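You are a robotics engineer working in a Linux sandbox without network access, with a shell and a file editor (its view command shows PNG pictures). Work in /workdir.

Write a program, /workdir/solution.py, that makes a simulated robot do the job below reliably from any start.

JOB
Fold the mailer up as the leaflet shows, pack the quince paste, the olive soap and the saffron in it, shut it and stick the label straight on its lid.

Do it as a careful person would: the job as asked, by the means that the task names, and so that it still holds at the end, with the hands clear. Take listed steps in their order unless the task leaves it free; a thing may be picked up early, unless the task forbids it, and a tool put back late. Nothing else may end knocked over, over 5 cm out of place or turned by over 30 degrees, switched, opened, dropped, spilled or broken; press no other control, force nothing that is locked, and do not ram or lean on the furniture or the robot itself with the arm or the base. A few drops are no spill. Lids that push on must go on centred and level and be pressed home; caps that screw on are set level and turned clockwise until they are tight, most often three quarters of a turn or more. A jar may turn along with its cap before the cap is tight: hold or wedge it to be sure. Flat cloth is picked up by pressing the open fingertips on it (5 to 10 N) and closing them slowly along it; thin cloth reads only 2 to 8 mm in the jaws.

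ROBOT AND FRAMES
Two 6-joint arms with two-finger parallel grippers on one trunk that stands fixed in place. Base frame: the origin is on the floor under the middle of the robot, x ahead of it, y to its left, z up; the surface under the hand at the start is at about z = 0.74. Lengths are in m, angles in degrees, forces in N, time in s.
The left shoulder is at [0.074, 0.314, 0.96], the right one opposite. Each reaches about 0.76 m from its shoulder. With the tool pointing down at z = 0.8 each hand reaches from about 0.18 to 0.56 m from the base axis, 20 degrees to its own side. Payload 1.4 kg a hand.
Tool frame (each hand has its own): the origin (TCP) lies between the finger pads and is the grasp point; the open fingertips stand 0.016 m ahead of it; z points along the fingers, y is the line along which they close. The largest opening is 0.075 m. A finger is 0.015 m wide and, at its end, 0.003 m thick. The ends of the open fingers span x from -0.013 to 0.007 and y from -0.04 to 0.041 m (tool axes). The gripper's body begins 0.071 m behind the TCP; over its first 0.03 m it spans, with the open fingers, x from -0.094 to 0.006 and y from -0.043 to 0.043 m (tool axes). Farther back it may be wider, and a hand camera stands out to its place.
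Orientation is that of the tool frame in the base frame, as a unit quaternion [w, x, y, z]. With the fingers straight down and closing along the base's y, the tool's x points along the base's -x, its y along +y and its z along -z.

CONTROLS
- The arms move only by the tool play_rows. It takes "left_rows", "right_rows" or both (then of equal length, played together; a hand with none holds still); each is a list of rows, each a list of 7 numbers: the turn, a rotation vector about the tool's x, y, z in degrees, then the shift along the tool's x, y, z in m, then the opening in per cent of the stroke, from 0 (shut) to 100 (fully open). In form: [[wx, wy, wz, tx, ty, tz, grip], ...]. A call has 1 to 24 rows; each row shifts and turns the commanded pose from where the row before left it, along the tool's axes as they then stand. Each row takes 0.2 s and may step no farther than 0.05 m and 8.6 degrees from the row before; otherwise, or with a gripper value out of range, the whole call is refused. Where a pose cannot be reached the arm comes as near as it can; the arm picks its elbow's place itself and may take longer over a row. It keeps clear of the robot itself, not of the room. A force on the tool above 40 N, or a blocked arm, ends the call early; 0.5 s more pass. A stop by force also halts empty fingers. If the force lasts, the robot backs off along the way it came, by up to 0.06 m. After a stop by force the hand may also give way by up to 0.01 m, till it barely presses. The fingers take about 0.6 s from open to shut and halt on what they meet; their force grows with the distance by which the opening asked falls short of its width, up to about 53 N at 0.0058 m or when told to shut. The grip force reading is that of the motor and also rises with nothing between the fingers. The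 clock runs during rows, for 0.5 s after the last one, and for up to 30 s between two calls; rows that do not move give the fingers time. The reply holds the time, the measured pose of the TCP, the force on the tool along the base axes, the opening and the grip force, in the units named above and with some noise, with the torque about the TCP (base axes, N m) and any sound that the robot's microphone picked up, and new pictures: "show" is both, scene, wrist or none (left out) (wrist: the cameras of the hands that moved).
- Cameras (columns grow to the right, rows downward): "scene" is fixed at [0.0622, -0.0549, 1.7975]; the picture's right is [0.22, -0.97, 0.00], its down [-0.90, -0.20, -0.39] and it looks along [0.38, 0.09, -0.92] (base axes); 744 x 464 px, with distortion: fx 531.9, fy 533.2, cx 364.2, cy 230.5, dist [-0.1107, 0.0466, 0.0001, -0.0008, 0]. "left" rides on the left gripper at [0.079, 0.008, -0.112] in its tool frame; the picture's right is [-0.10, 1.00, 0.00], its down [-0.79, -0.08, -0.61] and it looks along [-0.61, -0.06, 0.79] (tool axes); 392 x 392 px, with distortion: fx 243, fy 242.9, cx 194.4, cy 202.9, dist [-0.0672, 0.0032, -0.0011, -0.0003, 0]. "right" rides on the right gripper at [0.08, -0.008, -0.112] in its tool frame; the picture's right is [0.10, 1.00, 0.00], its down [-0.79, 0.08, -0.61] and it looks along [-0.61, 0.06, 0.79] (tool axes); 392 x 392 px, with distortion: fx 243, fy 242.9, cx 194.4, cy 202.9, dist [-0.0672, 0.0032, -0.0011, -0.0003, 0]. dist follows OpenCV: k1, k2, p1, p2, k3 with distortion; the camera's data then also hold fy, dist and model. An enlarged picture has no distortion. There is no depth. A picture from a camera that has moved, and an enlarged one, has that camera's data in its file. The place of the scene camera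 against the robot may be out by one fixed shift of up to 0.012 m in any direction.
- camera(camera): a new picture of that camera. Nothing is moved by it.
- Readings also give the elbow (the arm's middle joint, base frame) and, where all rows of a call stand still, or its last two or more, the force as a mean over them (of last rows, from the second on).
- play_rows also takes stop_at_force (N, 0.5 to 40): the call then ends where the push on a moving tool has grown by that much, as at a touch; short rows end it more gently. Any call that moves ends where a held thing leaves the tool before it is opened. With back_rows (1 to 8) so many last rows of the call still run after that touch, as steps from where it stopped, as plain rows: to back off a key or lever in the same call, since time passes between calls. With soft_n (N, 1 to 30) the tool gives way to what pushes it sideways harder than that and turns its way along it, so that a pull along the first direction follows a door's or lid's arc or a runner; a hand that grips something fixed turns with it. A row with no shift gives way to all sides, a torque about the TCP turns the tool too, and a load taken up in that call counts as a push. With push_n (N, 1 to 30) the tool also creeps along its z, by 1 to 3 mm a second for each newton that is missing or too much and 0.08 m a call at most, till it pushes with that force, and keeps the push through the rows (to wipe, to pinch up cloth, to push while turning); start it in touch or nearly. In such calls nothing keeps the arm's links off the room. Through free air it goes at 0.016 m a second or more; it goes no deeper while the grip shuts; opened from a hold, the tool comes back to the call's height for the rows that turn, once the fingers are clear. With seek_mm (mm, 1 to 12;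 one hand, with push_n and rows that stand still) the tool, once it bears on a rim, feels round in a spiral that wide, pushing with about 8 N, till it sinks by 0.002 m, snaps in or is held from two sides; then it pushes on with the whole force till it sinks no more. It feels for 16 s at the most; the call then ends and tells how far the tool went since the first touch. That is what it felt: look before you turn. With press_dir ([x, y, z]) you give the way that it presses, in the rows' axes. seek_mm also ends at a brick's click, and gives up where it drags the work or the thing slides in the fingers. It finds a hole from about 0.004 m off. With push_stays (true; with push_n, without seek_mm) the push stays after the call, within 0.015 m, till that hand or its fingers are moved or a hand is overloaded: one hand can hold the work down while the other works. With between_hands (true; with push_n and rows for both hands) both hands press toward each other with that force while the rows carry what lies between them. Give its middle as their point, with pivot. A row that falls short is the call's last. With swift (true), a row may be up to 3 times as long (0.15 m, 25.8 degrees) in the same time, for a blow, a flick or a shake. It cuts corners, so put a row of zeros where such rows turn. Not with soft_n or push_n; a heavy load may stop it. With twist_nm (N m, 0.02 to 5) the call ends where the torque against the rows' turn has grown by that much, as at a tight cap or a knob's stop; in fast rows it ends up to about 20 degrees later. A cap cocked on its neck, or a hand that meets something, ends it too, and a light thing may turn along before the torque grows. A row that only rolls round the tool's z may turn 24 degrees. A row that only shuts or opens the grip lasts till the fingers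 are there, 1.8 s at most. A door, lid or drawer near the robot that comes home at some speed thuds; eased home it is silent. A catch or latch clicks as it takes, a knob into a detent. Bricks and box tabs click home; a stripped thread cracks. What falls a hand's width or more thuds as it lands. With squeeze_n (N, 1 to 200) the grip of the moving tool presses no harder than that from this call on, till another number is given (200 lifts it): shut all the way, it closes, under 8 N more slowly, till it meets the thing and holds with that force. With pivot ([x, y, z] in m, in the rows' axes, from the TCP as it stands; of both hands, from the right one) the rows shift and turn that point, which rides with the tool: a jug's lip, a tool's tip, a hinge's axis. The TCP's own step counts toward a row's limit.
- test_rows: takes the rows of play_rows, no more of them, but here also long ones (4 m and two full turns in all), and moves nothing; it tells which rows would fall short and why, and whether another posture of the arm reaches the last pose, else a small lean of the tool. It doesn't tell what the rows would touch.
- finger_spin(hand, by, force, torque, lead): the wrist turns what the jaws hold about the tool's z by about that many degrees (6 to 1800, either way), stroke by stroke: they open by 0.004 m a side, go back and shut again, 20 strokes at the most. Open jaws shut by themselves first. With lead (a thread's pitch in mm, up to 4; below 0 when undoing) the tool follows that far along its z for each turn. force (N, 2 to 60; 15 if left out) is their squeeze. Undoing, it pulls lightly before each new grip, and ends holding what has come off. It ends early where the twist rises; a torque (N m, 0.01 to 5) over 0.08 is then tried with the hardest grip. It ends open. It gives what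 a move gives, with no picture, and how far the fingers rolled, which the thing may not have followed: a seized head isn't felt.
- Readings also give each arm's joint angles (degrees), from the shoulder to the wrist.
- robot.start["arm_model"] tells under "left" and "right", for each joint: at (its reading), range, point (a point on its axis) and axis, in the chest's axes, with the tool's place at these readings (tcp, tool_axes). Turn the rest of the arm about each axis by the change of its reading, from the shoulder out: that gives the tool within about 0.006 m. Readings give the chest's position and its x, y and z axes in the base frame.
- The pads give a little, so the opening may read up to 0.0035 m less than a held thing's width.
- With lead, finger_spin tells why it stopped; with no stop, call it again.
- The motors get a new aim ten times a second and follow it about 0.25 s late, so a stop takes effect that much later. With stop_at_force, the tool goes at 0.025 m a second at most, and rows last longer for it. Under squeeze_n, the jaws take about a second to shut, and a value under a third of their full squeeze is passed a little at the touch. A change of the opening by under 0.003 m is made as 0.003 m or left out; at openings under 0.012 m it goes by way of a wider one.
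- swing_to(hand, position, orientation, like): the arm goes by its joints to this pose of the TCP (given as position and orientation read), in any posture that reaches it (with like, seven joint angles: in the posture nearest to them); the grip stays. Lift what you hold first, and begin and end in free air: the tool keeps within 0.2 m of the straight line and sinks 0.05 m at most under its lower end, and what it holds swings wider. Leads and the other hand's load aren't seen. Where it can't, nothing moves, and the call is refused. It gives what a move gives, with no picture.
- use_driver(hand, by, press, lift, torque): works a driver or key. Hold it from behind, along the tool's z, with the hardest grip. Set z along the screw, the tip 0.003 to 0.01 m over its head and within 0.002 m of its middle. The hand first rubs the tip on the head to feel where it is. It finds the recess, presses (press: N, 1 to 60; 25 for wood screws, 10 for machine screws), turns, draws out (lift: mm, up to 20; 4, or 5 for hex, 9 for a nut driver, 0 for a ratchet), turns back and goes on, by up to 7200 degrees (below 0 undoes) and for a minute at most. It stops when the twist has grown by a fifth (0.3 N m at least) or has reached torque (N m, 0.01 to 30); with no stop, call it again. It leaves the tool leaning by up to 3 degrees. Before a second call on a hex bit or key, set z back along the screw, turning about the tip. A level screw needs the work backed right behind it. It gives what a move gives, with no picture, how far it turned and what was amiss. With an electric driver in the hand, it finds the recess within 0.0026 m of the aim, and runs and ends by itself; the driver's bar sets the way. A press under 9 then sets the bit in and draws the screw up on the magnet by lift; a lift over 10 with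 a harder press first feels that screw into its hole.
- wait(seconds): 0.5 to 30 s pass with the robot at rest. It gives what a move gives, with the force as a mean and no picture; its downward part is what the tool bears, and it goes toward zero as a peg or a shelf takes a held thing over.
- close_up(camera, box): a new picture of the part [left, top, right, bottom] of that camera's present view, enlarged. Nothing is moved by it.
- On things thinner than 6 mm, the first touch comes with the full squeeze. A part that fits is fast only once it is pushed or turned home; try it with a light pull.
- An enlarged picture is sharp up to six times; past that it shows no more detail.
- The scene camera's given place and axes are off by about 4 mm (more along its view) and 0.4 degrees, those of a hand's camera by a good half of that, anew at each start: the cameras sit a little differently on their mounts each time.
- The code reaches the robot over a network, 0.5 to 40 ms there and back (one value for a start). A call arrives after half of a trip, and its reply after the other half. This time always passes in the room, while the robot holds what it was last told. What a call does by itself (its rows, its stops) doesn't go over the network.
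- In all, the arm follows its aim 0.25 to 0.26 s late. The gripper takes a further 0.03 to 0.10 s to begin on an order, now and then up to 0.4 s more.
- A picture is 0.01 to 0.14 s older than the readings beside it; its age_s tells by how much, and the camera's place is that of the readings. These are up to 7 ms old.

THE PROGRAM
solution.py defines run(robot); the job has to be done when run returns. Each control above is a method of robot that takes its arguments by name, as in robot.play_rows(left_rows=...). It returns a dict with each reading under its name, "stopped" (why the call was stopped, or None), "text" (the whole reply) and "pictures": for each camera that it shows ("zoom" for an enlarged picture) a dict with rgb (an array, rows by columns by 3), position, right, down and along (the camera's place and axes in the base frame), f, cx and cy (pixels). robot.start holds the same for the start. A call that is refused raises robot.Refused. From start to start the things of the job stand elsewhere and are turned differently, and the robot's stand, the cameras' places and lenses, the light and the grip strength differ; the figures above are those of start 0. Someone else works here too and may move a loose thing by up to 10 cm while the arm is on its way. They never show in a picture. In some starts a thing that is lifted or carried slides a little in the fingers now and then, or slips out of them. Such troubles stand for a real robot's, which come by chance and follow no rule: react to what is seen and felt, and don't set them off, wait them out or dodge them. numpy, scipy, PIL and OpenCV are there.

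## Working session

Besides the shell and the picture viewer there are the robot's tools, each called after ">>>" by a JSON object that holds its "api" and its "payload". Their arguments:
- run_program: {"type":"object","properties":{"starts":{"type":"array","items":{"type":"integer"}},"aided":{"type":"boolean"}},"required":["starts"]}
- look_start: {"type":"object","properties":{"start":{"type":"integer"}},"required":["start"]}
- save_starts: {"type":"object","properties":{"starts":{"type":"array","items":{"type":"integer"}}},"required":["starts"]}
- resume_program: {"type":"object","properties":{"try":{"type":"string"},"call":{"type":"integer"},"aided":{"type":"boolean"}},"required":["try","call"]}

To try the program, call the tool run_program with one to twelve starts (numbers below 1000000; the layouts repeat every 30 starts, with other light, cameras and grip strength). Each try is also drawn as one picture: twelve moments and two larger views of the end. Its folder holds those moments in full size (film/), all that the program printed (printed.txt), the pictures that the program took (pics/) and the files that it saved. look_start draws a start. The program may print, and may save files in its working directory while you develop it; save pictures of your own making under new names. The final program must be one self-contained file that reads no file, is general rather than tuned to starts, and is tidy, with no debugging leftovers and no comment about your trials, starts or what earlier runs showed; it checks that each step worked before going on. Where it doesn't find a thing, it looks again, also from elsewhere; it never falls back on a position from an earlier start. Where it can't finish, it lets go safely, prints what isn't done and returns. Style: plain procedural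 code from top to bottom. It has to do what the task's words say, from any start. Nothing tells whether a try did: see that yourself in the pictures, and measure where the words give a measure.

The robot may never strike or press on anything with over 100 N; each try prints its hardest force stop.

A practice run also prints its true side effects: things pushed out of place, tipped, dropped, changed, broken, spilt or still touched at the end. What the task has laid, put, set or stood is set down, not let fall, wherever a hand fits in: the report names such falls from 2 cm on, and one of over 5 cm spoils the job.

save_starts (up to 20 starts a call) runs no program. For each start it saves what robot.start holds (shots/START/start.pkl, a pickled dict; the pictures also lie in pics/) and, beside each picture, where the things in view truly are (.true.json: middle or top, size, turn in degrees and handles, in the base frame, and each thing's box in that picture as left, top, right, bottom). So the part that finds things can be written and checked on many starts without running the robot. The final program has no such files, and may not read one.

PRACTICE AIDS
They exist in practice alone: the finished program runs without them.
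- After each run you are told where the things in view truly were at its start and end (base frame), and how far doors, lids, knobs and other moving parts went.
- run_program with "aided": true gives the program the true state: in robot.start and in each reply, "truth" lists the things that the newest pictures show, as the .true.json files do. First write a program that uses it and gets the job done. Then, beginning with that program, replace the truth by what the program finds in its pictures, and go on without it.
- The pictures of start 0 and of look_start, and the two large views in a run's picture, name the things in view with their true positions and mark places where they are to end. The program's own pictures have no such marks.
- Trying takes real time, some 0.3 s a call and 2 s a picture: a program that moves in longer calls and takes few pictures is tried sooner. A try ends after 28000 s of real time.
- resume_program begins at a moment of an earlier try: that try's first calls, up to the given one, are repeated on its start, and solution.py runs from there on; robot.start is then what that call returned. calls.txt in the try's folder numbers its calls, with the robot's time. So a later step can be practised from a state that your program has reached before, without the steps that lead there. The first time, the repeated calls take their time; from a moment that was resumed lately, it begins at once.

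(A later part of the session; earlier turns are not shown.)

```bash
cd /workdir; cat dev/base.py dev/model.py dev/motion.py
```

```text
import numpy as np
import cv2
from scipy.spatial.transform import Rotation, Slerp

TABLE = 0.74
HANDS = ("left", "right")
UP = np.array([0.0, 0.0, 1.0])
S = {}


def unit(v):
    v = np.asarray(v, float)
    return v / np.linalg.norm(v)


def rot(axis, deg):
    return Rotation.from_rotvec(unit(axis) * np.radians(deg)).as_matrix()


def rotvec(R):
    return np.degrees(Rotation.from_matrix(R).as_rotvec())


def frame(R, p):
    T = np.eye(4)
    T[:3, :3] = R
    T[:3, 3] = p
    return T


def apply(T, pts):
    return np.asarray(pts, float) @ T[:3, :3].T + T[:3, 3]


def read_pose(reply, hand):
    w, x, y, z = reply[hand + "_orientation"]
    return frame(Rotation.from_quat([x, y, z, w]).as_matrix(), reply[hand + "_position"])


def project(pic, pts):
    d = np.asarray(pts, float) - pic["position"]
    z = np.maximum(d @ pic["along"], 1e-3)
    x, y = d @ pic["right"] / z, d @ pic["down"] / z
    if "dist" in pic:
        k1, k2, p1, p2, k3 = pic["dist"]
        r2 = np.minimum(x * x + y * y, 2.5)
        k = 1 + r2 * (k1 + r2 * (k2 + r2 * k3))
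        x, y = (x * k + 2 * p1 * x * y + p2 * (r2 + 2 * x * x), y * k + p1 * (r2 + 2 * y * y) + 2 * p2 * x * y)
    return np.stack([pic["cx"] + pic["f"] * x, pic["cy"] + pic.get("fy", pic["f"]) * y], -1)


def rays(pic, px):
    px = np.asarray(px, float).reshape(-1, 2)
    K = np.array([[pic["f"], 0, pic["cx"]], [0, pic.get("fy", pic["f"]), pic["cy"]], [0, 0, 1]])
    n = cv2.undistortPoints(px[:, None], K, np.asarray(pic.get("dist", np.zeros(5)), float))[:, 0]
    return n[:, :1] * pic["right"] + n[:, 1:] * pic["down"] + pic["along"]


def on_plane(pic, px, z):
    d = rays(pic, px)
    return pic["position"] + d * ((z - pic["position"][2]) / d[:, 2:])


JOINTS = [0, 1, 3, 4, 5, 6]


def arm_setup(start):
    S["arm"] = {}
    for hand in HANDS:
        m = start["arm_model"][hand]
        chest = np.array(start["chest position"])
        S["arm"][hand] = dict(
            at=np.array(m["at"])[JOINTS], range=np.array(m["range"])[JOINTS],
            point=np.array(m["point"])[JOINTS] + chest, axis=np.array([unit(m["axis"][j]) for j in JOINTS]),
            tool=frame(Rotation.from_matrix(np.array(m["tool_axes"]).T).as_matrix(), np.array(m["tcp"]) + chest))


def chain(hand, q):
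    """Tool pose, joint points and joint axes at the joint angles q."""
    m = S["arm"][hand]
    turns = Rotation.from_rotvec(m["axis"] * np.radians(q - m["at"])[:, None]).as_matrix()
    T, points, axes = np.eye(4), [], []
    for R, p, a in zip(turns, m["point"], m["axis"]):
        points.append(T[:3, :3] @ p + T[:3, 3])
        axes.append(T[:3, :3] @ a)
        T = T @ frame(R, p - R @ p)
    return T @ m["tool"], np.array(points), np.array(axes)


def solve_joints(hand, T, q, steps=30):
    """Joint angles near q for the pose T, and how far they miss it (m)."""
    lo, hi = S["arm"][hand]["range"].T
    q = np.array(q, float)
    for _ in range(steps):
        now, points, axes = chain(hand, q)
        e = np.r_[T[:3, 3] - now[:3, 3], 0.15 * np.radians(rotvec(T[:3, :3] @ now[:3, :3].T))]
        if np.linalg.norm(e) < 1e-4:
            break
        J = np.vstack([np.cross(axes, now[:3, 3] - points).T, 0.15 * axes.T])
        dq = np.degrees(J.T @ np.linalg.solve(J @ J.T + 1e-4 * np.eye(6), e))
        q = np.clip(q + dq * min(1, 25 / np.abs(dq).max()), lo, hi)
    return q, np.linalg.norm(e)


def tool_axes(point, side):
    """Tool axes with the fingers along `point` and the camera's side towards `side`."""
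    z = unit(point)
    x = unit(np.asarray(side, float) - z * (z @ side))
    return np.column_stack([x, np.cross(z, x), z])
from base import *

CARD = 0.003


def mailer_panels():
    """name: (parent, point on the crease, crease axis, outline in the flat blank's frame)."""
    def both(half):
        return half + [(-x, y) for x, y in half[::-1]]
    panels = {
        "base": (None, None, None, both([(.0932, -.054), (.0932, .054)])),
        "front": ("base", (0, -.054), (-1, 0), both([(.004, -.1085), (.009, -.1122), (.0107, -.1183), (.09, -.1183), (.09, -.054)])),
        "back": ("base", (0, .054), (1, 0), both([(.09, .054), (.09, .119)])),
        "lid": ("back", (0, .119), (1, 0), both([(.0824, .119), (.0824, .2237)])),
        "tuck": ("lid", (0, .2237), (1, 0), both([(.0772, .2237), (.0772, .2605), (.074, .2716), (.0658, .2795), (.0547, .2826)])),
    }
    ear = [(.09, .0575), (.135, .0575), (.139, .0614), (.139, .1013), (.1144, .1155), (.09, .117)]
    wing = [(.0824, .1215), (.0946, .1234), (.107, .13), (.119, .141), (.129, .153), (.1377, .1657), (.1377, .1973), (.0824, .2167)]
    for s, side in ((1, "R"), (-1, "L")):
        for name, parent, x, outline in (
                ("fear", "front", .0897, [(x, -y) for x, y in ear[::-1]]), ("bear", "back", .0897, ear), ("wing", "lid", .082, wing),
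                ("outer", "base", .0932, [(.0932, -.054), (.0985, -.0555), (.158, -.0555), (.158, .0555), (.0985, .0555), (.0932, .054)]),
                ("top", "outer" + side, .1582, [(.158, -.0515), (.1652, -.0512), (.1652, .0512), (.158, .0515)]),
                ("inner", "top" + side, .1652, [(.1652, -.0512), (.227, -.048), (.227, .048), (.1652, .0512)])):
            panels[name + side] = (parent, (s * x, 0), (0, -s), [(s * x, y) for x, y in outline[::s]])
    return panels


PANELS = mailer_panels()


def panel_frames(M, angles):
    """Where each panel's flat-blank frame lies when the creases stand at these angles."""
    out = {"base": M}
    for name, (parent, point, axis, _) in PANELS.items():
        if parent:
            R, p = rot([*axis, 0], angles.get(name, 0.0)), np.array([*point, 0.0])
            out[name] = out[parent] @ frame(R, p - R @ p)
    return out


def flat_outline(step=0.005):
    """Points on the cut edge of the flat blank, with their outward normals."""
    polys = [np.array(p[3]) for p in PANELS.values()]
    slots = [np.array([(.084, .017), (.084, .04), (.0887, .04), (.0887, .017)])[::sx * sy] * (sx, sy) for sx in (1, -1) for sy in (1, -1)]
    pts, normals = [], []
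    for poly in polys:
        for a, b in zip(poly, np.roll(poly, -1, 0)):
            n = max(1, round(np.linalg.norm(b - a) / step))
            out = unit([b[1] - a[1], a[0] - b[0]])
            for t in (np.arange(n) + 0.5) / n:
                p = a + t * (b - a)
                if all(cv2.pointPolygonTest(q.astype(np.float32), tuple(p + d * out), False) < 0 for q in polys for d in (0.001, 0.005)):
                    pts.append([*p, CARD / 2])
                    normals.append([*out, 0])
    return np.array(pts), np.array(normals)
from model import *
import pickle, os

TIP = frame(np.eye(3), [0.0, 0.0, 0.016])
SINK = np.array([0.0, 0.0, -0.0015])
LAG = np.array([0.25, 1.0, 0.55, 0.6, 0.5, 0.45])
STIFF = np.radians([80.0, 80.0, 80.0, 10.0, 10.0, 10.0])
FLEX = np.array([0.05, 0.05, 0.06, 0.45, 0.9, 0.5])
SAG = np.array([0.0, 0.14, 0.08, 0.0, 0.0, 0.0])


def begin(robot):
    S["robot"], S["reply"] = robot, robot.start
    arm_setup(robot.start)
    S["cmd"] = {h: read_pose(robot.start, h) for h in HANDS}
    S["errors"] = {"scene": np.eye(4), "left": np.zeros(15), "right": np.zeros(15)}
    S["push"] = {h: np.zeros(3) for h in HANDS}
    S["contact"] = {h: np.zeros(3) for h in HANDS}
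    S["aim"] = {h: joints(h) for h in HANDS}
    S["way"] = {h: np.zeros(6) for h in HANDS}
    S["sent"] = {h: read_joints(h) for h in HANDS}
    S["grip"] = {h: 100.0 for h in HANDS}
    S["scene"] = {k: v for k, v in robot.start["pictures"]["scene"].items()}
    S["n"] = 0


def checkpoint():
    if S.get("dry"):
        return
    pickle.dump({k: v for k, v in S.items() if k not in ("robot", "shots")}, open(f"S{S['n']}.pkl", "wb"))
    print("checkpoint", S["n"])


def restore(robot, run, n):
    S.update(pickle.load(open(f"/workdir/runs/{run}/S{n}.pkl", "rb")))
    S["robot"] = robot


def call(name, **kw):
    if S.get("dry"):
        return {**S["reply"], "pictures": {"zoom": None, "left": None, "right": None}}
    r = getattr(S["robot"], name)(**kw)
    S["n"] += 1
    if "left_position" in r:
        S["reply"] = r
    if r.get("stopped"):
        print("call", S["n"], "stopped:", r["stopped"])
    if "truth" in r:
        S["truth"] = r["truth"]
    for k in r:
        if "sound" in k or "heard" in k:
            print("call", S["n"], k, r[k])
    return r


def read_joints(hand):
    return np.array(S["reply"][hand + "_joint angles"])[JOINTS]


def torques(hand, q, push=np.zeros(3), weight=0.0):
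    """Joint torques from the arm's weight and from what the fingertips push against."""
    T, points, axes = chain(hand, q)
    masses = np.array([0, 1.3, 1.0, 0.4, 0.4, 0.7])
    centres = np.array([points[0], points[1:3].mean(0), points[2:4].mean(0), points[3], points[4], apply(T, [-0.03, 0, -0.1])])
    moments = np.cumsum((masses[:, None] * centres)[::-1], 0)[::-1] - np.cumsum(masses[::-1])[::-1, None] * points
    return (axes * (np.cross(moments, -9.8 * weight * UP) - np.cross(apply(T @ TIP, S["contact"][hand]) - points, push))).sum(1)


def joints(hand):
    q = read_joints(hand)
    return q + S["errors"][hand][:6] + FLEX * torques(hand, q, S["push"][hand], 1.0)


def tip_at(hand, q):
    return frame(np.eye(3), S["errors"][hand][6:9] + SINK) @ chain(hand, q)[0] @ TIP


def pose(hand):
    return tip_at(hand, joints(hand))


def aimed(hand):
    return tip_at(hand, S["aim"][hand])


def tip_joints(hand, T, like):
    return solve_joints(hand, frame(np.eye(3), -S["errors"][hand][6:9] - SINK) @ T @ np.linalg.inv(TIP), like, 60)


def between(a, b, n):
    w = Rotation.from_matrix(a[:3, :3].T @ b[:3, :3]).as_rotvec()
    return [frame(a[:3, :3] @ Rotation.from_rotvec(w * t).as_matrix(), a[:3, 3] + t * (b[:3, 3] - a[:3, 3]))
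            for t in np.arange(1, n + 1) / n]


def steps_between(a, b, step, turn):
    return int(np.ceil(max(np.linalg.norm(b[:3, 3] - a[:3, 3]) / step, np.linalg.norm(rotvec(a[:3, :3].T @ b[:3, :3])) / turn, 1e-6)))


def by_joints(hand, q1, step=0.03, turn=6.5):
    q0, n = S["aim"][hand], 1
    while True:
        path = [q0 + (q1 - q0) * t for t in np.arange(n + 1) / n]
        poses = [tip_at(hand, q) for q in path]
        if all(steps_between(a, b, step, turn) == 1 for a, b in zip(poses, poses[1:])):
            return path[1:]
        n += 1


def best_joints(h, T):
    out = []
    for roll in (0, -80, 80):
        out.append(tip_joints(h, T, np.array([30, 40, 85, 30, 90, roll])))
        if out[-1][1] < 1e-3:
            break
    return min(out, key=lambda o: o[1])


SHORT = {"front wall": "front", "back wall": "back", "lid": "lid", "tuck flap": "tuck"}
for s_, n_ in (("L", "left"), ("R", "right")):
    for a_, b_ in (("front ear", "fear"), ("back ear", "bear"), ("lid wing", "wing"), ("outer wall", "outer"), ("wall top", "top"), ("inner wall", "inner")):
        SHORT[n_ + " " + a_] = b_ + s_


def true_state():
    ang, M = {}, None
    for t in S.get("truth", []):
        if "now" in t and t["name"][7:] in SHORT:
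            ang[SHORT[t["name"][7:]]] = t["now"]
        if t["name"] == "mailer":
            M = t
    return M, ang


def report(tag, *hands):
    if S.get("dry"):
        return print("--", tag)
    r = S["reply"]
    s = f"{S['n']} {tag}"
    for h in hands:
        T, A = pose(h), aimed(h)
        Mi = np.linalg.inv(S.get("M", np.eye(4)))
        s += f" |{h[0]} p{np.round(apply(Mi, T[:3, 3]) * 1000).astype(int).tolist()} e{np.round(Mi[:3, :3] @ (T[:3, 3] - A[:3, 3]) * 1000).astype(int).tolist()} F{np.round(Mi[:3, :3] @ r[h + '_ft_force']).astype(int).tolist()}"
    M, ang = true_state()
    if M: s += f" |M {[round(v * 1000) for v in M['centre']]} {M['yaw']:.0f} t{M['tilt']}"
    print(s, " ".join(f"{k}:{v:.0f}" for k, v in sorted(ang.items()) if abs(v) > 1.5))


def look(camera):
    return call("camera", camera=camera)["pictures"][camera]


def zoom(centre, size):
    pic = S["scene"]
    u, v = project(pic, centre)
    h = size / 2 * pic["f"] / ((np.asarray(centre) - pic["position"]) @ pic["along"])
    return call("close_up", camera="scene", box=[float(x) for x in (max(u - 1.6 * h, 0), max(v - h, 0), min(u + 1.6 * h, 744), min(v + h, 464))])["pictures"]["zoom"]


def at(p, point, side):
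    """Tip pose in the mailer's frame (z = 0 is the card's mid-plane)."""
    return S["M"] @ frame(tool_axes(point, side), p)


def sync():
    m, _ = true_state()
    if m: S["M"] = S["gauge"] @ frame(rot(UP, m["yaw"]), [m["centre"][0], m["centre"][1], 0.7415])
    S.setdefault("ang", {}).update(_)


def finger(T, y=0.0, x=0.0):
    """Tip pose that puts the point (x, y) of the fingers' end at T."""
    return T @ frame(np.eye(3), [-x, -y, 0])


def about(T, point, axis, deg):
    R = rot(S['M'][:3, :3] @ axis, deg)
    p = apply(S['M'], point)
    return frame(R, p - R @ p) @ T


def track(hand, way, step=0.008, turn=5.0):
    """Joint path through (tip pose, force in the mailer's frame) pairs."""
    q, T, f0, path = S["aim"][hand], aimed(hand), S["push"][hand], []
    for w in way:
        goal, f = w if isinstance(w, tuple) else (w, np.zeros(3))
        f = S["M"][:3, :3] @ np.asarray(f, float)
        n = max(steps_between(T, goal, step, turn), int(np.ceil(np.linalg.norm(f - f0) / 7)))
        for i, P in enumerate(between(T, goal, n)):
            q, miss = tip_joints(hand, P, q)
            if miss > 1e-3 or q[2] < 22:
                raise ValueError(("UNREACHABLE", hand, round(miss, 4), q.round()))
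            push = f0 + (f - f0) * (i + 1) / n
            give = np.linalg.norm((chain(hand, q - torques(hand, q, push) / STIFF)[0] - chain(hand, q)[0])[:3, 3])
            path.append((q, push * min(1, 0.13 / (give + 1e-9))))
        T, f0 = goal, f
    return path


def drive(paths, grip=None, hold=0, **kw):
    for h, g in (grip or {}).items():
        paths.setdefault(h, [(S["aim"][h], S["push"][h])])
        S["grip"][h] = float(np.clip(g, 0, 100))
    n = max(len(p) for p in paths.values()) + hold
    if S.get("dry"):
        return S["dry"](paths, n)
    for i in range(0, n, 24):
        rows = {}
        for h, p in paths.items():
            rows[h + "_rows"] = []
            for k in range(i, min(i + 24, n)):
                q, f = p[min(k, len(p) - 1)]
                sent = q - S["errors"][h][:6] - FLEX * torques(h, q, f, 1.0) - torques(h, q, f) / STIFF
                S["way"][h] = np.clip(S["way"][h] + (sent - S["sent"][h]) / 0.15, -1, 1)
                T = chain(h, sent - SAG + LAG * S["way"][h])[0]
                d = np.linalg.inv(S["cmd"][h]) @ T
                w, t = rotvec(d[:3, :3]), d[:3, 3]
                w, t = w * min(1, 8.5 / (np.linalg.norm(w) + 1e-9)), t * min(1, 0.049 / (np.linalg.norm(t) + 1e-9))
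                rows[h + "_rows"].append([*map(float, w), *map(float, t), float(S["grip"][h])])
                S["cmd"][h] = S["cmd"][h] @ frame(Rotation.from_rotvec(np.radians(w)).as_matrix(), t)
                S["aim"][h], S["push"][h], S["sent"][h] = q, f, sent
        r = call("play_rows", **rows, **kw)
        if r["stopped"] or "out of reach" in r["text"]:
            if not r["stopped"]: print("SHORT", S["n"], [v for k, v in r.items() if "out of reach" in k])
            if S.get("strict", True): raise ValueError("stopped")
            for h in paths:
                S["cmd"][h], S["push"][h], S["sent"][h] = read_pose(r, h), np.zeros(3), read_joints(h)
                S["aim"][h] = joints(h)
            break
    return r


def go(left=None, right=None, step=0.008, turn=5.0, **kw):
    return drive({h: track(h, w if isinstance(w, list) else [w], step, turn) for h, w in (("left", left), ("right", right)) if w is not None}, **kw)


def fly(left=None, right=None, **kw):
    """Joint-space moves through the given tip poses."""
    paths = {}
    for h, way in (("left", left), ("right", right)):
        if way is None:
            continue
        keep, paths[h] = S["aim"][h], []
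        for T in way if isinstance(way, list) else [way]:
            q, miss = best_joints(h, T)
            if miss > 1e-3: raise ValueError(("UNREACHABLE fly", h, miss, q.round()))
            paths[h] += [(p, np.zeros(3)) for p in by_joints(h, q, 0.04, 7.5)]
            S["aim"][h] = q
        S["aim"][h] = keep
    return drive(paths, **kw)


def shifted(T, d):
    return frame(np.eye(3), S["M"][:3, :3] @ d) @ T


def back_off(T, d):
    return T @ frame(np.eye(3), [0, 0, -d])


def dump():
    pickle.dump(S.get("shots", []), open("shots.pkl", "wb"))
```

```bash
cd /workdir; cat dev/ops.py dev/ops_old.py solution.py
```

```text
from motion import *
I4=np.eye(4)
SIGN={'left':-1,'right':1}
OTHER={'left':'right','right':'left'}
def subtree(name):
    return [name]+[k for c,p in PANELS.items() if p[0]==name for k in subtree(c)]
def expect(name=None,**goal):
    """dry runs: which panels move in the next call"""
    S['ang'].update(S.get('goal',{})); S['goal']=goal; S['moving']=subtree(name) if name else ()
def on(panel,ang,pt): return apply(panel_frames(I4,{**S['ang'],**ang})[panel],pt)
def normal(panel,ang): return panel_frames(I4,{**S['ang'],**ang})[panel][:3,2]
def look_at(p=(0,0,0.03),size=0.3):
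    if not S.get('dry'): zoom(apply(S['M'],p),size); sync()
def home(hand): return frame(tool_axes([0.15,SIGN[hand]*0.3,-1],[-1,0,0]),[0.32,-SIGN[hand]*0.30+0.06,0.93])
def lying(x, y, yaw): return frame(rot(UP, yaw), [x, y, TABLE + CARD / 2])
def yaw_of(T): return np.degrees(np.arctan2(T[1, 0], T[0, 0]))
def raised(T,z): return frame(np.eye(3),z*UP)@T

def lowest(R): return np.array([0.006 if R[2,0]<0 else -0.008,-0.003*np.sign(R[2,1]),0])
def drag(goal,force=8):
    M0=S['M']; turn=(yaw_of(goal)-yaw_of(M0)+180)%360-180
    places=[M0]+between(M0,goal,8); way={}; down={}
    for h in HANDS:
        spot=M0[:3,:3].T@rot(UP,-turn/2+12)@[0,-0.095*SIGN[h],0.0015]
        pts=np.array([apply(M,spot) for M in places]); out=pts[:,:2]-[0.06,-0.3*SIGN[h]]
        lean=max(0.1,3*(np.linalg.norm(out,axis=1).max()-0.44))
        R=tool_axes(lean*np.r_[unit(out.mean(0)),0]+[0,0.1*SIGN[h],-1],[-1,0,0])
        T=[frame(R,p-R@lowest(R)) for p in pts]; down[h]=T[0]
        way[h]=[(b,M0[:3,:3].T@(0.55*force*unit(b[:3,3]-a[:3,3]+1e-9))-force*UP) for a,b in zip(T,T[1:])]
    fly(**{h:raised(down[h],0.04) for h in HANDS},grip={h:0 for h in HANDS})
    go(**{h:[down[h],(down[h],[0,0,-force])] for h in HANDS}); report('drag down',*HANDS)
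    go(**way,step=0.012,hold=2); report('dragged',*HANDS)
    go(**{h:[aimed(h),raised(aimed(h),0.04)] for h in HANDS},step=0.02); S['M']=goal

def press(hand,p,P,side,force=20):
    T=at([*p,0.0015],P,side); R=tool_axes(P,side)
    low=[0.006 if R[2,0]<0 else -0.008,-0.003*np.sign(R[2,1])]
    T=finger(T,x=low[0],y=low[1])
    fly(**{hand:back_off(shifted(T,[0,0,0.01]),0.07)},grip={hand:0})
    go(**{hand:[shifted(T,[0,0,0.01]),T,(shifted(T,[0,0,-0.001]),[0,0,-force])]},step=0.015); report('press',hand)
def unpress(hand,d=0.08):
    T=aimed(hand)
    go(**{hand:[T,shifted(T,[0,0,0.012]),back_off(shifted(T,[0,0,0.012]),d)]},step=0.025)

def touch(T,force):
    return [raised(T,0.005),raised(T,0.001),raised(T,-0.002),(raised(T,-0.002),-UP),(raised(T,-0.002),-force*UP)]
def fingertip(hand): return apply(np.linalg.inv(S['M'])@pose(hand),S['contact'][hand])
def lift(hand,angles,edge,side,lean=14,inward=14,load=4,gap=0.03,slant=0.0):
    first,last=list(angles)[0],list(angles)[-1]; other=OTHER[hand]
    _,point,axis,_=PANELS[first]
    a=np.array([*axis,0.]); u=np.cross(UP,a); E=np.array([*edge,0.]); p=E-u*(u@(E-[*point,0]))
    R=tool_axes(-u*np.tan(np.radians(lean))-UP+slant*np.abs(a),side); near=np.sign(R[:,1]@u)*(gap/2); low=lowest(R)[0] if slant else -0.001
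    T=lambda q: finger(S['M']@frame(R,q),x=low,y=near)
    S['contact'][hand]=np.array([low,near,0])
    H,F=aimed(other),S['M'][:3,:3].T@S['push'][other]
    fly(**{hand:T(E+0.008*u+0.04*UP)},grip={hand:gap/0.00075})
    for attempt in range(3):
        go(**{hand:touch(T(E+0.008*u),3)})
        B=T(E-0.0015*UP); go(**{hand:[(B,-3*UP-2*u),(B,-5*UP-inward/2*u),(B,-5*UP-inward*u)]+[(B,f*UP-inward*u) for f in (-5,-3.5,-2,-1,0)],other:[(H,F),(H,F),(H,F+0.2*inward*u),(H,F+0.4*inward*u)]},step=0.004); report(first+' edge',hand)
        def arc(k):
            q=on(last,{n:k*v for n,v in angles.items()},E); r=unit(q-p)
            return T(q-0.0015*UP),load*np.interp(k,[0,0.1,0.5],[0,0.5,1])*np.cross(a,r)-inward*(1 if attempt==0 else np.interp(k,[0.3,1],[0.8,0.4]))*r
        expect(first,**angles)
        go(**{hand:[arc(b) for b in np.linspace(0,1,21)[1:]]},hold=4); report(first+' up',hand)
        W=arc(1)[0]; held=S.get('dry') or u@(fingertip(hand)-on(last,angles,E))>-0.012
        expect(first,**{n:v*0.35 for n,v in angles.items()})
        go(**{hand:[W,shifted(W,0.012*u+0.004*UP),T(E+0.012*u+0.04*UP)],other:[(H,F)]},step=0.02); expect()
        if held: break
    S['contact'][hand]=np.zeros(3)
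    return held

def back_wall(top=150):
    X=0.02; P=unit([0.4,-0.62,-0.68]); a=np.array([1.,0,0]); C=np.array([X,0.054,0])
    def polar(rho,phi,F,inward=0):
        r=rot(a,phi)@[0,1,0]; t=np.cross(a,r)
        return at(C+rho*r,P,[-1,0,0]),F*t-inward*r
    fly(left=shifted(polar(0.24,1.2,0)[0],[0,0,0.04]),grip={'left':0})
    go(left=[polar(0.238,1.2,0)[0],polar(0.22,1.3,0)[0]],step=0.006); report('under tuck','left')
    for keys,ang in ((((0.218,4,0.5,0.5),(0.216,12,1.2,1),(0.21,25,1.3,1),(0.2,40,1.3,1)),dict(back=28,lid=25,tuck=20)),
                     (((0.185,55,1.5,1),(0.15,70,1.7,1),(0.11,80,2.2,1.2)),dict(back=72,lid=20)),
                     (((0.075,84,3,1.5),(0.056,88,4,1.5),(0.055,105,4,1)),dict(back=108,lid=8))):
        expect('back',**ang); go(left=[polar(*k) for k in keys],step=0.01); report('back','left','right')
    expect('back',back=135); go(left=[polar(0.055,b,4.5,1) for b in (115,125,132)],step=0.006); report('back','left','right')
    expect('back',back=149); H=aimed('right')
    go(left=[polar(0.055,138,8,1),polar(0.055,top-5,14,1)],right=(H,[0,0,-6]),step=0.004,hold=3); report('back','left','right')
    look_at(); call('wait',seconds=2); report('held','left')
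    expect('back',back=87); go(left=[polar(0.055,b,f) for b,f in ((140,4),(125,2),(110,1),(95,0),(80,0),(70,0))],step=0.012); expect()
    go(left=back_off(aimed('left'),0.08),step=0.03)
from motion import *
I4=np.eye(4)
SIGN={'left':-1,'right':1}
OTHER={'left':'right','right':'left'}
def subtree(name):
    return [name]+[k for c,p in PANELS.items() if p[0]==name for k in subtree(c)]
def expect(name=None,**goal):
    """dry runs: which panels move in the next call"""
    S['ang'].update(S.get('goal',{})); S['goal']=goal; S['moving']=subtree(name) if name else ()
def on(panel,ang,pt): return apply(panel_frames(I4,{**S['ang'],**ang})[panel],pt)
def normal(panel,ang): return panel_frames(I4,{**S['ang'],**ang})[panel][:3,2]
def look_at(p=(0,0,0.03),size=0.3):
    if not S.get('dry'): zoom(apply(S['M'],p),size); sync()
def home(hand): return at([SIGN[hand]*0.26,-0.10,0.17],[-SIGN[hand]*0.3,0.1,-1],[0,-1,0])

def roll(hand,name,along,length,lean,side,angle=42):
    _,point,axis,_=PANELS[name]
    a=np.array([*axis,0.]); u=np.cross(UP,a); e=np.abs(a); p=np.array([*point,0.])+along*e
    P=lean*e-UP-0.04*u
    R=tool_axes(P,side); low=(0.006 if R[2,0]<0 else -0.008)
    T=lambda gap,z: finger(at(p+u*(gap/2-0.0005)+z*UP,P,side),x=low)
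    g0=min(length+0.009,0.075); g1=length
    fly(**{hand:T(g0,0.04)},grip={hand:g0/0.00075})
    far=-np.sign(R[:,1]@u)
    S['contact'][hand]=np.array([low,far*0.7*g1/2,0])
    go(**{hand:[T(g0,0.004),T(g0,0.0),(T(g0,-0.001),[0,0,-18])]}); report(name+' down',hand)
    r=go(**{hand:[(T(g1,-0.001),[0,0,-18])]},grip={hand:0},squeeze_n=12,hold=3); print('  gap',r[hand+'_opening'],r[hand+'_grasp_force'])
    if S.get('dry'): S['grip'][hand]=g1/0.00075
    S['contact'][hand]=np.array([low,far*(g1/2+0.002),0])
    expect(name,**{name:angle})
    r=go(**{hand:[(about(T(g1,-0.001),p-0.002*u,a,b),[0,0,-18]) for b in np.linspace(0,angle,7)[1:]]},turn=7.5,hold=4); report(name+' rolled',hand); print('  gap',r[hand+'_opening'],r[hand+'_grasp_force'])
    expect(name,**{name:20})
    go(**{hand:[about(T(g1,0.004),p,a,angle)]},grip={hand:100},squeeze_n=200); S['contact'][hand]=np.zeros(3)
    fly(**{hand:about(T(g1,0.06),p,a,angle/2)}); expect(); look_at(p,0.2); report(name+' rest')

def press(hand,p,P,side,force=22):
    T=at([*p,0.0015],P,side); R=tool_axes(P,side)
    low=[0.006 if R[2,0]<0 else -0.008,-0.003*np.sign(R[2,1])]
    T=finger(T,x=low[0],y=low[1])
    fly(**{hand:back_off(shifted(T,[0,0,0.01]),0.07)},grip={hand:0})
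    go(**{hand:[shifted(T,[0,0,0.01]),T,(shifted(T,[0,0,-0.002]),[0,0,-force])]},step=0.015); report('press',hand)
def unpress(hand,d=0.08):
    T=aimed(hand)
    go(**{hand:[T,shifted(T,[0,0,0.012]),back_off(shifted(T,[0,0,0.012]),d)]},step=0.025)

def back_wall():
    press('right',(0.03,-0.02),[-0.5,0.35,-0.8],[0,-1,0])
    keys=np.array([(0,-0.122,0.175,-0.001,0),(8,-0.118,0.175,-0.008,1.5),(30,-0.11,0.16,-0.016,2),(60,-0.085,0.13,-0.016,2.5),(90,-0.07,0.112,-0.008,3),(160,-0.06,0.112,-0.008,3)])
    def arc(b,load=1):
        x,y,z,f=[np.interp(b,keys[:,0],keys[:,i]) for i in range(1,5)]
        p=on('back',{'back':b},(x,y,z)); p[2]=max(p[2],0.005)
        return at(p,[0.75,np.interp(b,[0,110],[0.2,-0.1]),-0.62],[0,-1,0]),load*f*normal('back',{'back':b})
    T=arc(0)[0]
    fly(left=shifted(T,[-0.04,0,0.04]),grip={'left':0}); go(left=[shifted(T,[-0.03,0,0.003]),T]); report('under wing','left')
    for lo,hi in ((4,30),(35,60),(65,95)):
        expect('back',back=hi); go(left=[arc(b) for b in np.linspace(lo,hi,7)]); report(f'back {hi}','left')
    expect(); unpress('right',0.05); press('right',(0.152,0.0),[-0.45,0.35,-0.8],[0,-1,0])
    for lo,hi in ((100,130),(135,145)):
        expect('back',back=hi); go(left=[arc(b) for b in np.linspace(lo,hi,5)]); report(f'back {hi}','left')
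    look_at(); call('wait',seconds=3); report('held','left')
    expect('back',back=85); go(left=[arc(b,max(0,(b-90)/55)) for b in range(135,69,-13)],step=0.015); report('released')
    expect(); T=aimed('left'); go(left=shifted(T,[-0.1,0,0.03]),step=0.03); unpress('right'); fly(left=home('left'),right=home('right')); look_at(); report('back rest')

def front_wall(top=147):
    press('left',(-0.06,0.03),[0.55,0.15,-0.8],[-1,0,0])
    P=unit([-0.5,0.55,-0.7]); el=np.degrees(np.arctan2(-P[2],P[1])); L=0.0643
    def arc(b,F):
        c,s=np.cos(np.radians(b)),np.sin(np.radians(b)); e=np.radians(max(el,b)); fa=np.radians(max(b,25))
        return at([0.04,-0.054-L*c+0.012*np.cos(e)-0.005*np.sin(e),max(0.007,L*s-0.012*np.sin(e)-0.005*np.cos(e))],P,[1,0,0]),[0,F*np.sin(fa),F*np.cos(fa)]
    b0=S['ang']['front']; T=arc(b0,0)[0]
    fly(right=shifted(T,[0,-0.03,0.04]),grip={'right':0}); go(right=[shifted(T,[0,-0.025,0]),T]); report('under front','right')
    for lo,hi in ((b0+5,60),(65,130),(135,top)):
        expect('front',front=hi); go(right=[arc(b,min(3.5,(b-b0+5)/6)) for b in np.arange(lo,hi,8)]+[arc(hi,3.5)]); report(f'front {hi}','right')
    call('wait',seconds=4); report('held','right')
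    expect('front',front=85); go(right=[arc(b,max(0,(b-90)/15)) for b in range(135,59,-15)],step=0.015); expect()
    go(right=shifted(aimed('right'),[0.02,-0.01,0.06]),step=0.03); unpress('left'); fly(left=home('left'),right=home('right')); look_at(); report('front rest')

def rolls():
    roll('left','wingL',0.18,0.0557,0.45,[0,-1,0])
    roll('left','innerL',0.0,0.0618,0.2,[0,-1,0]); fly(left=home('left'))
    roll('right','innerR',0.0,0.0618,0.2,[0,-1,0])
    roll('right','front',0.04,0.0643,-0.5,[1,0,0],38); fly(right=home('right'))

def drag(goal,spots,force=8):
    M0=S['M']; T={}
    for h,p in spots.items():
        P=apply(M0,[*p,0.0015]); out=unit(np.r_[P[:2]-[0.06,-0.3*SIGN[h]],0])
        T[h]=frame(tool_axes(0.15*out-UP,-out),P)
    up=lambda T,z: frame(np.eye(3),z*UP)@T
    fly(**{h:up(T[h],0.04) for h in T},grip={h:0 for h in T})
    go(**{h:[T[h],(T[h],[0,0,-force])] for h in T}); report('drag down',*T)
    way={h:[] for h in T}
    for M in between(M0,goal,8):
        for h,p in spots.items():
            v=apply(M,[*p,0.0015])-T[h][:3,3]; d=rot(UP,rotvec(M[:3,:3]@M0[:3,:3].T)[2])
            step=apply(M,[*p,0.0015])-(way[h][-1][0] if way[h] else T[h])[:3,3]
            way[h].append((frame(d@T[h][:3,:3],apply(M,[*p,0.0015])),M0[:3,:3].T@(0.5*force*unit(step))-force*UP))
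    go(**way); report('dragged',*T)
    go(**{h:[aimed(h),up(aimed(h),0.04)] for h in T},step=0.02); S['M']=goal
import sys,time
sys.path.insert(0,'/workdir/dev')
from ops import *
from vision import *
def run(robot):
    restore(robot,'027_start10',51); np.set_printoptions(precision=1,suppress=True)
    try:
        press('left',(-0.04,0.005),[0.15,-0.55,-0.85],[-1,0,0])
        lift('right',{'front':42},(-0.04,-0.1183),[-1,0,0]); look_at(); report('rest')
        unpress('left'); fly(left=home('left'))
        press('right',(-0.02,-0.01),[0.25,0.45,-0.85],[-1,0,0],12); look_at((0,0.2,0),0.4)
        lift('left',{'back':22,'lid':24,'tuck':10},(-0.02,0.2826),[-1,0,0],inward=5,load=1.2,stages=4); look_at((0,0.2,0),0.4); report('rest'); checkpoint()
    finally: dump()
```

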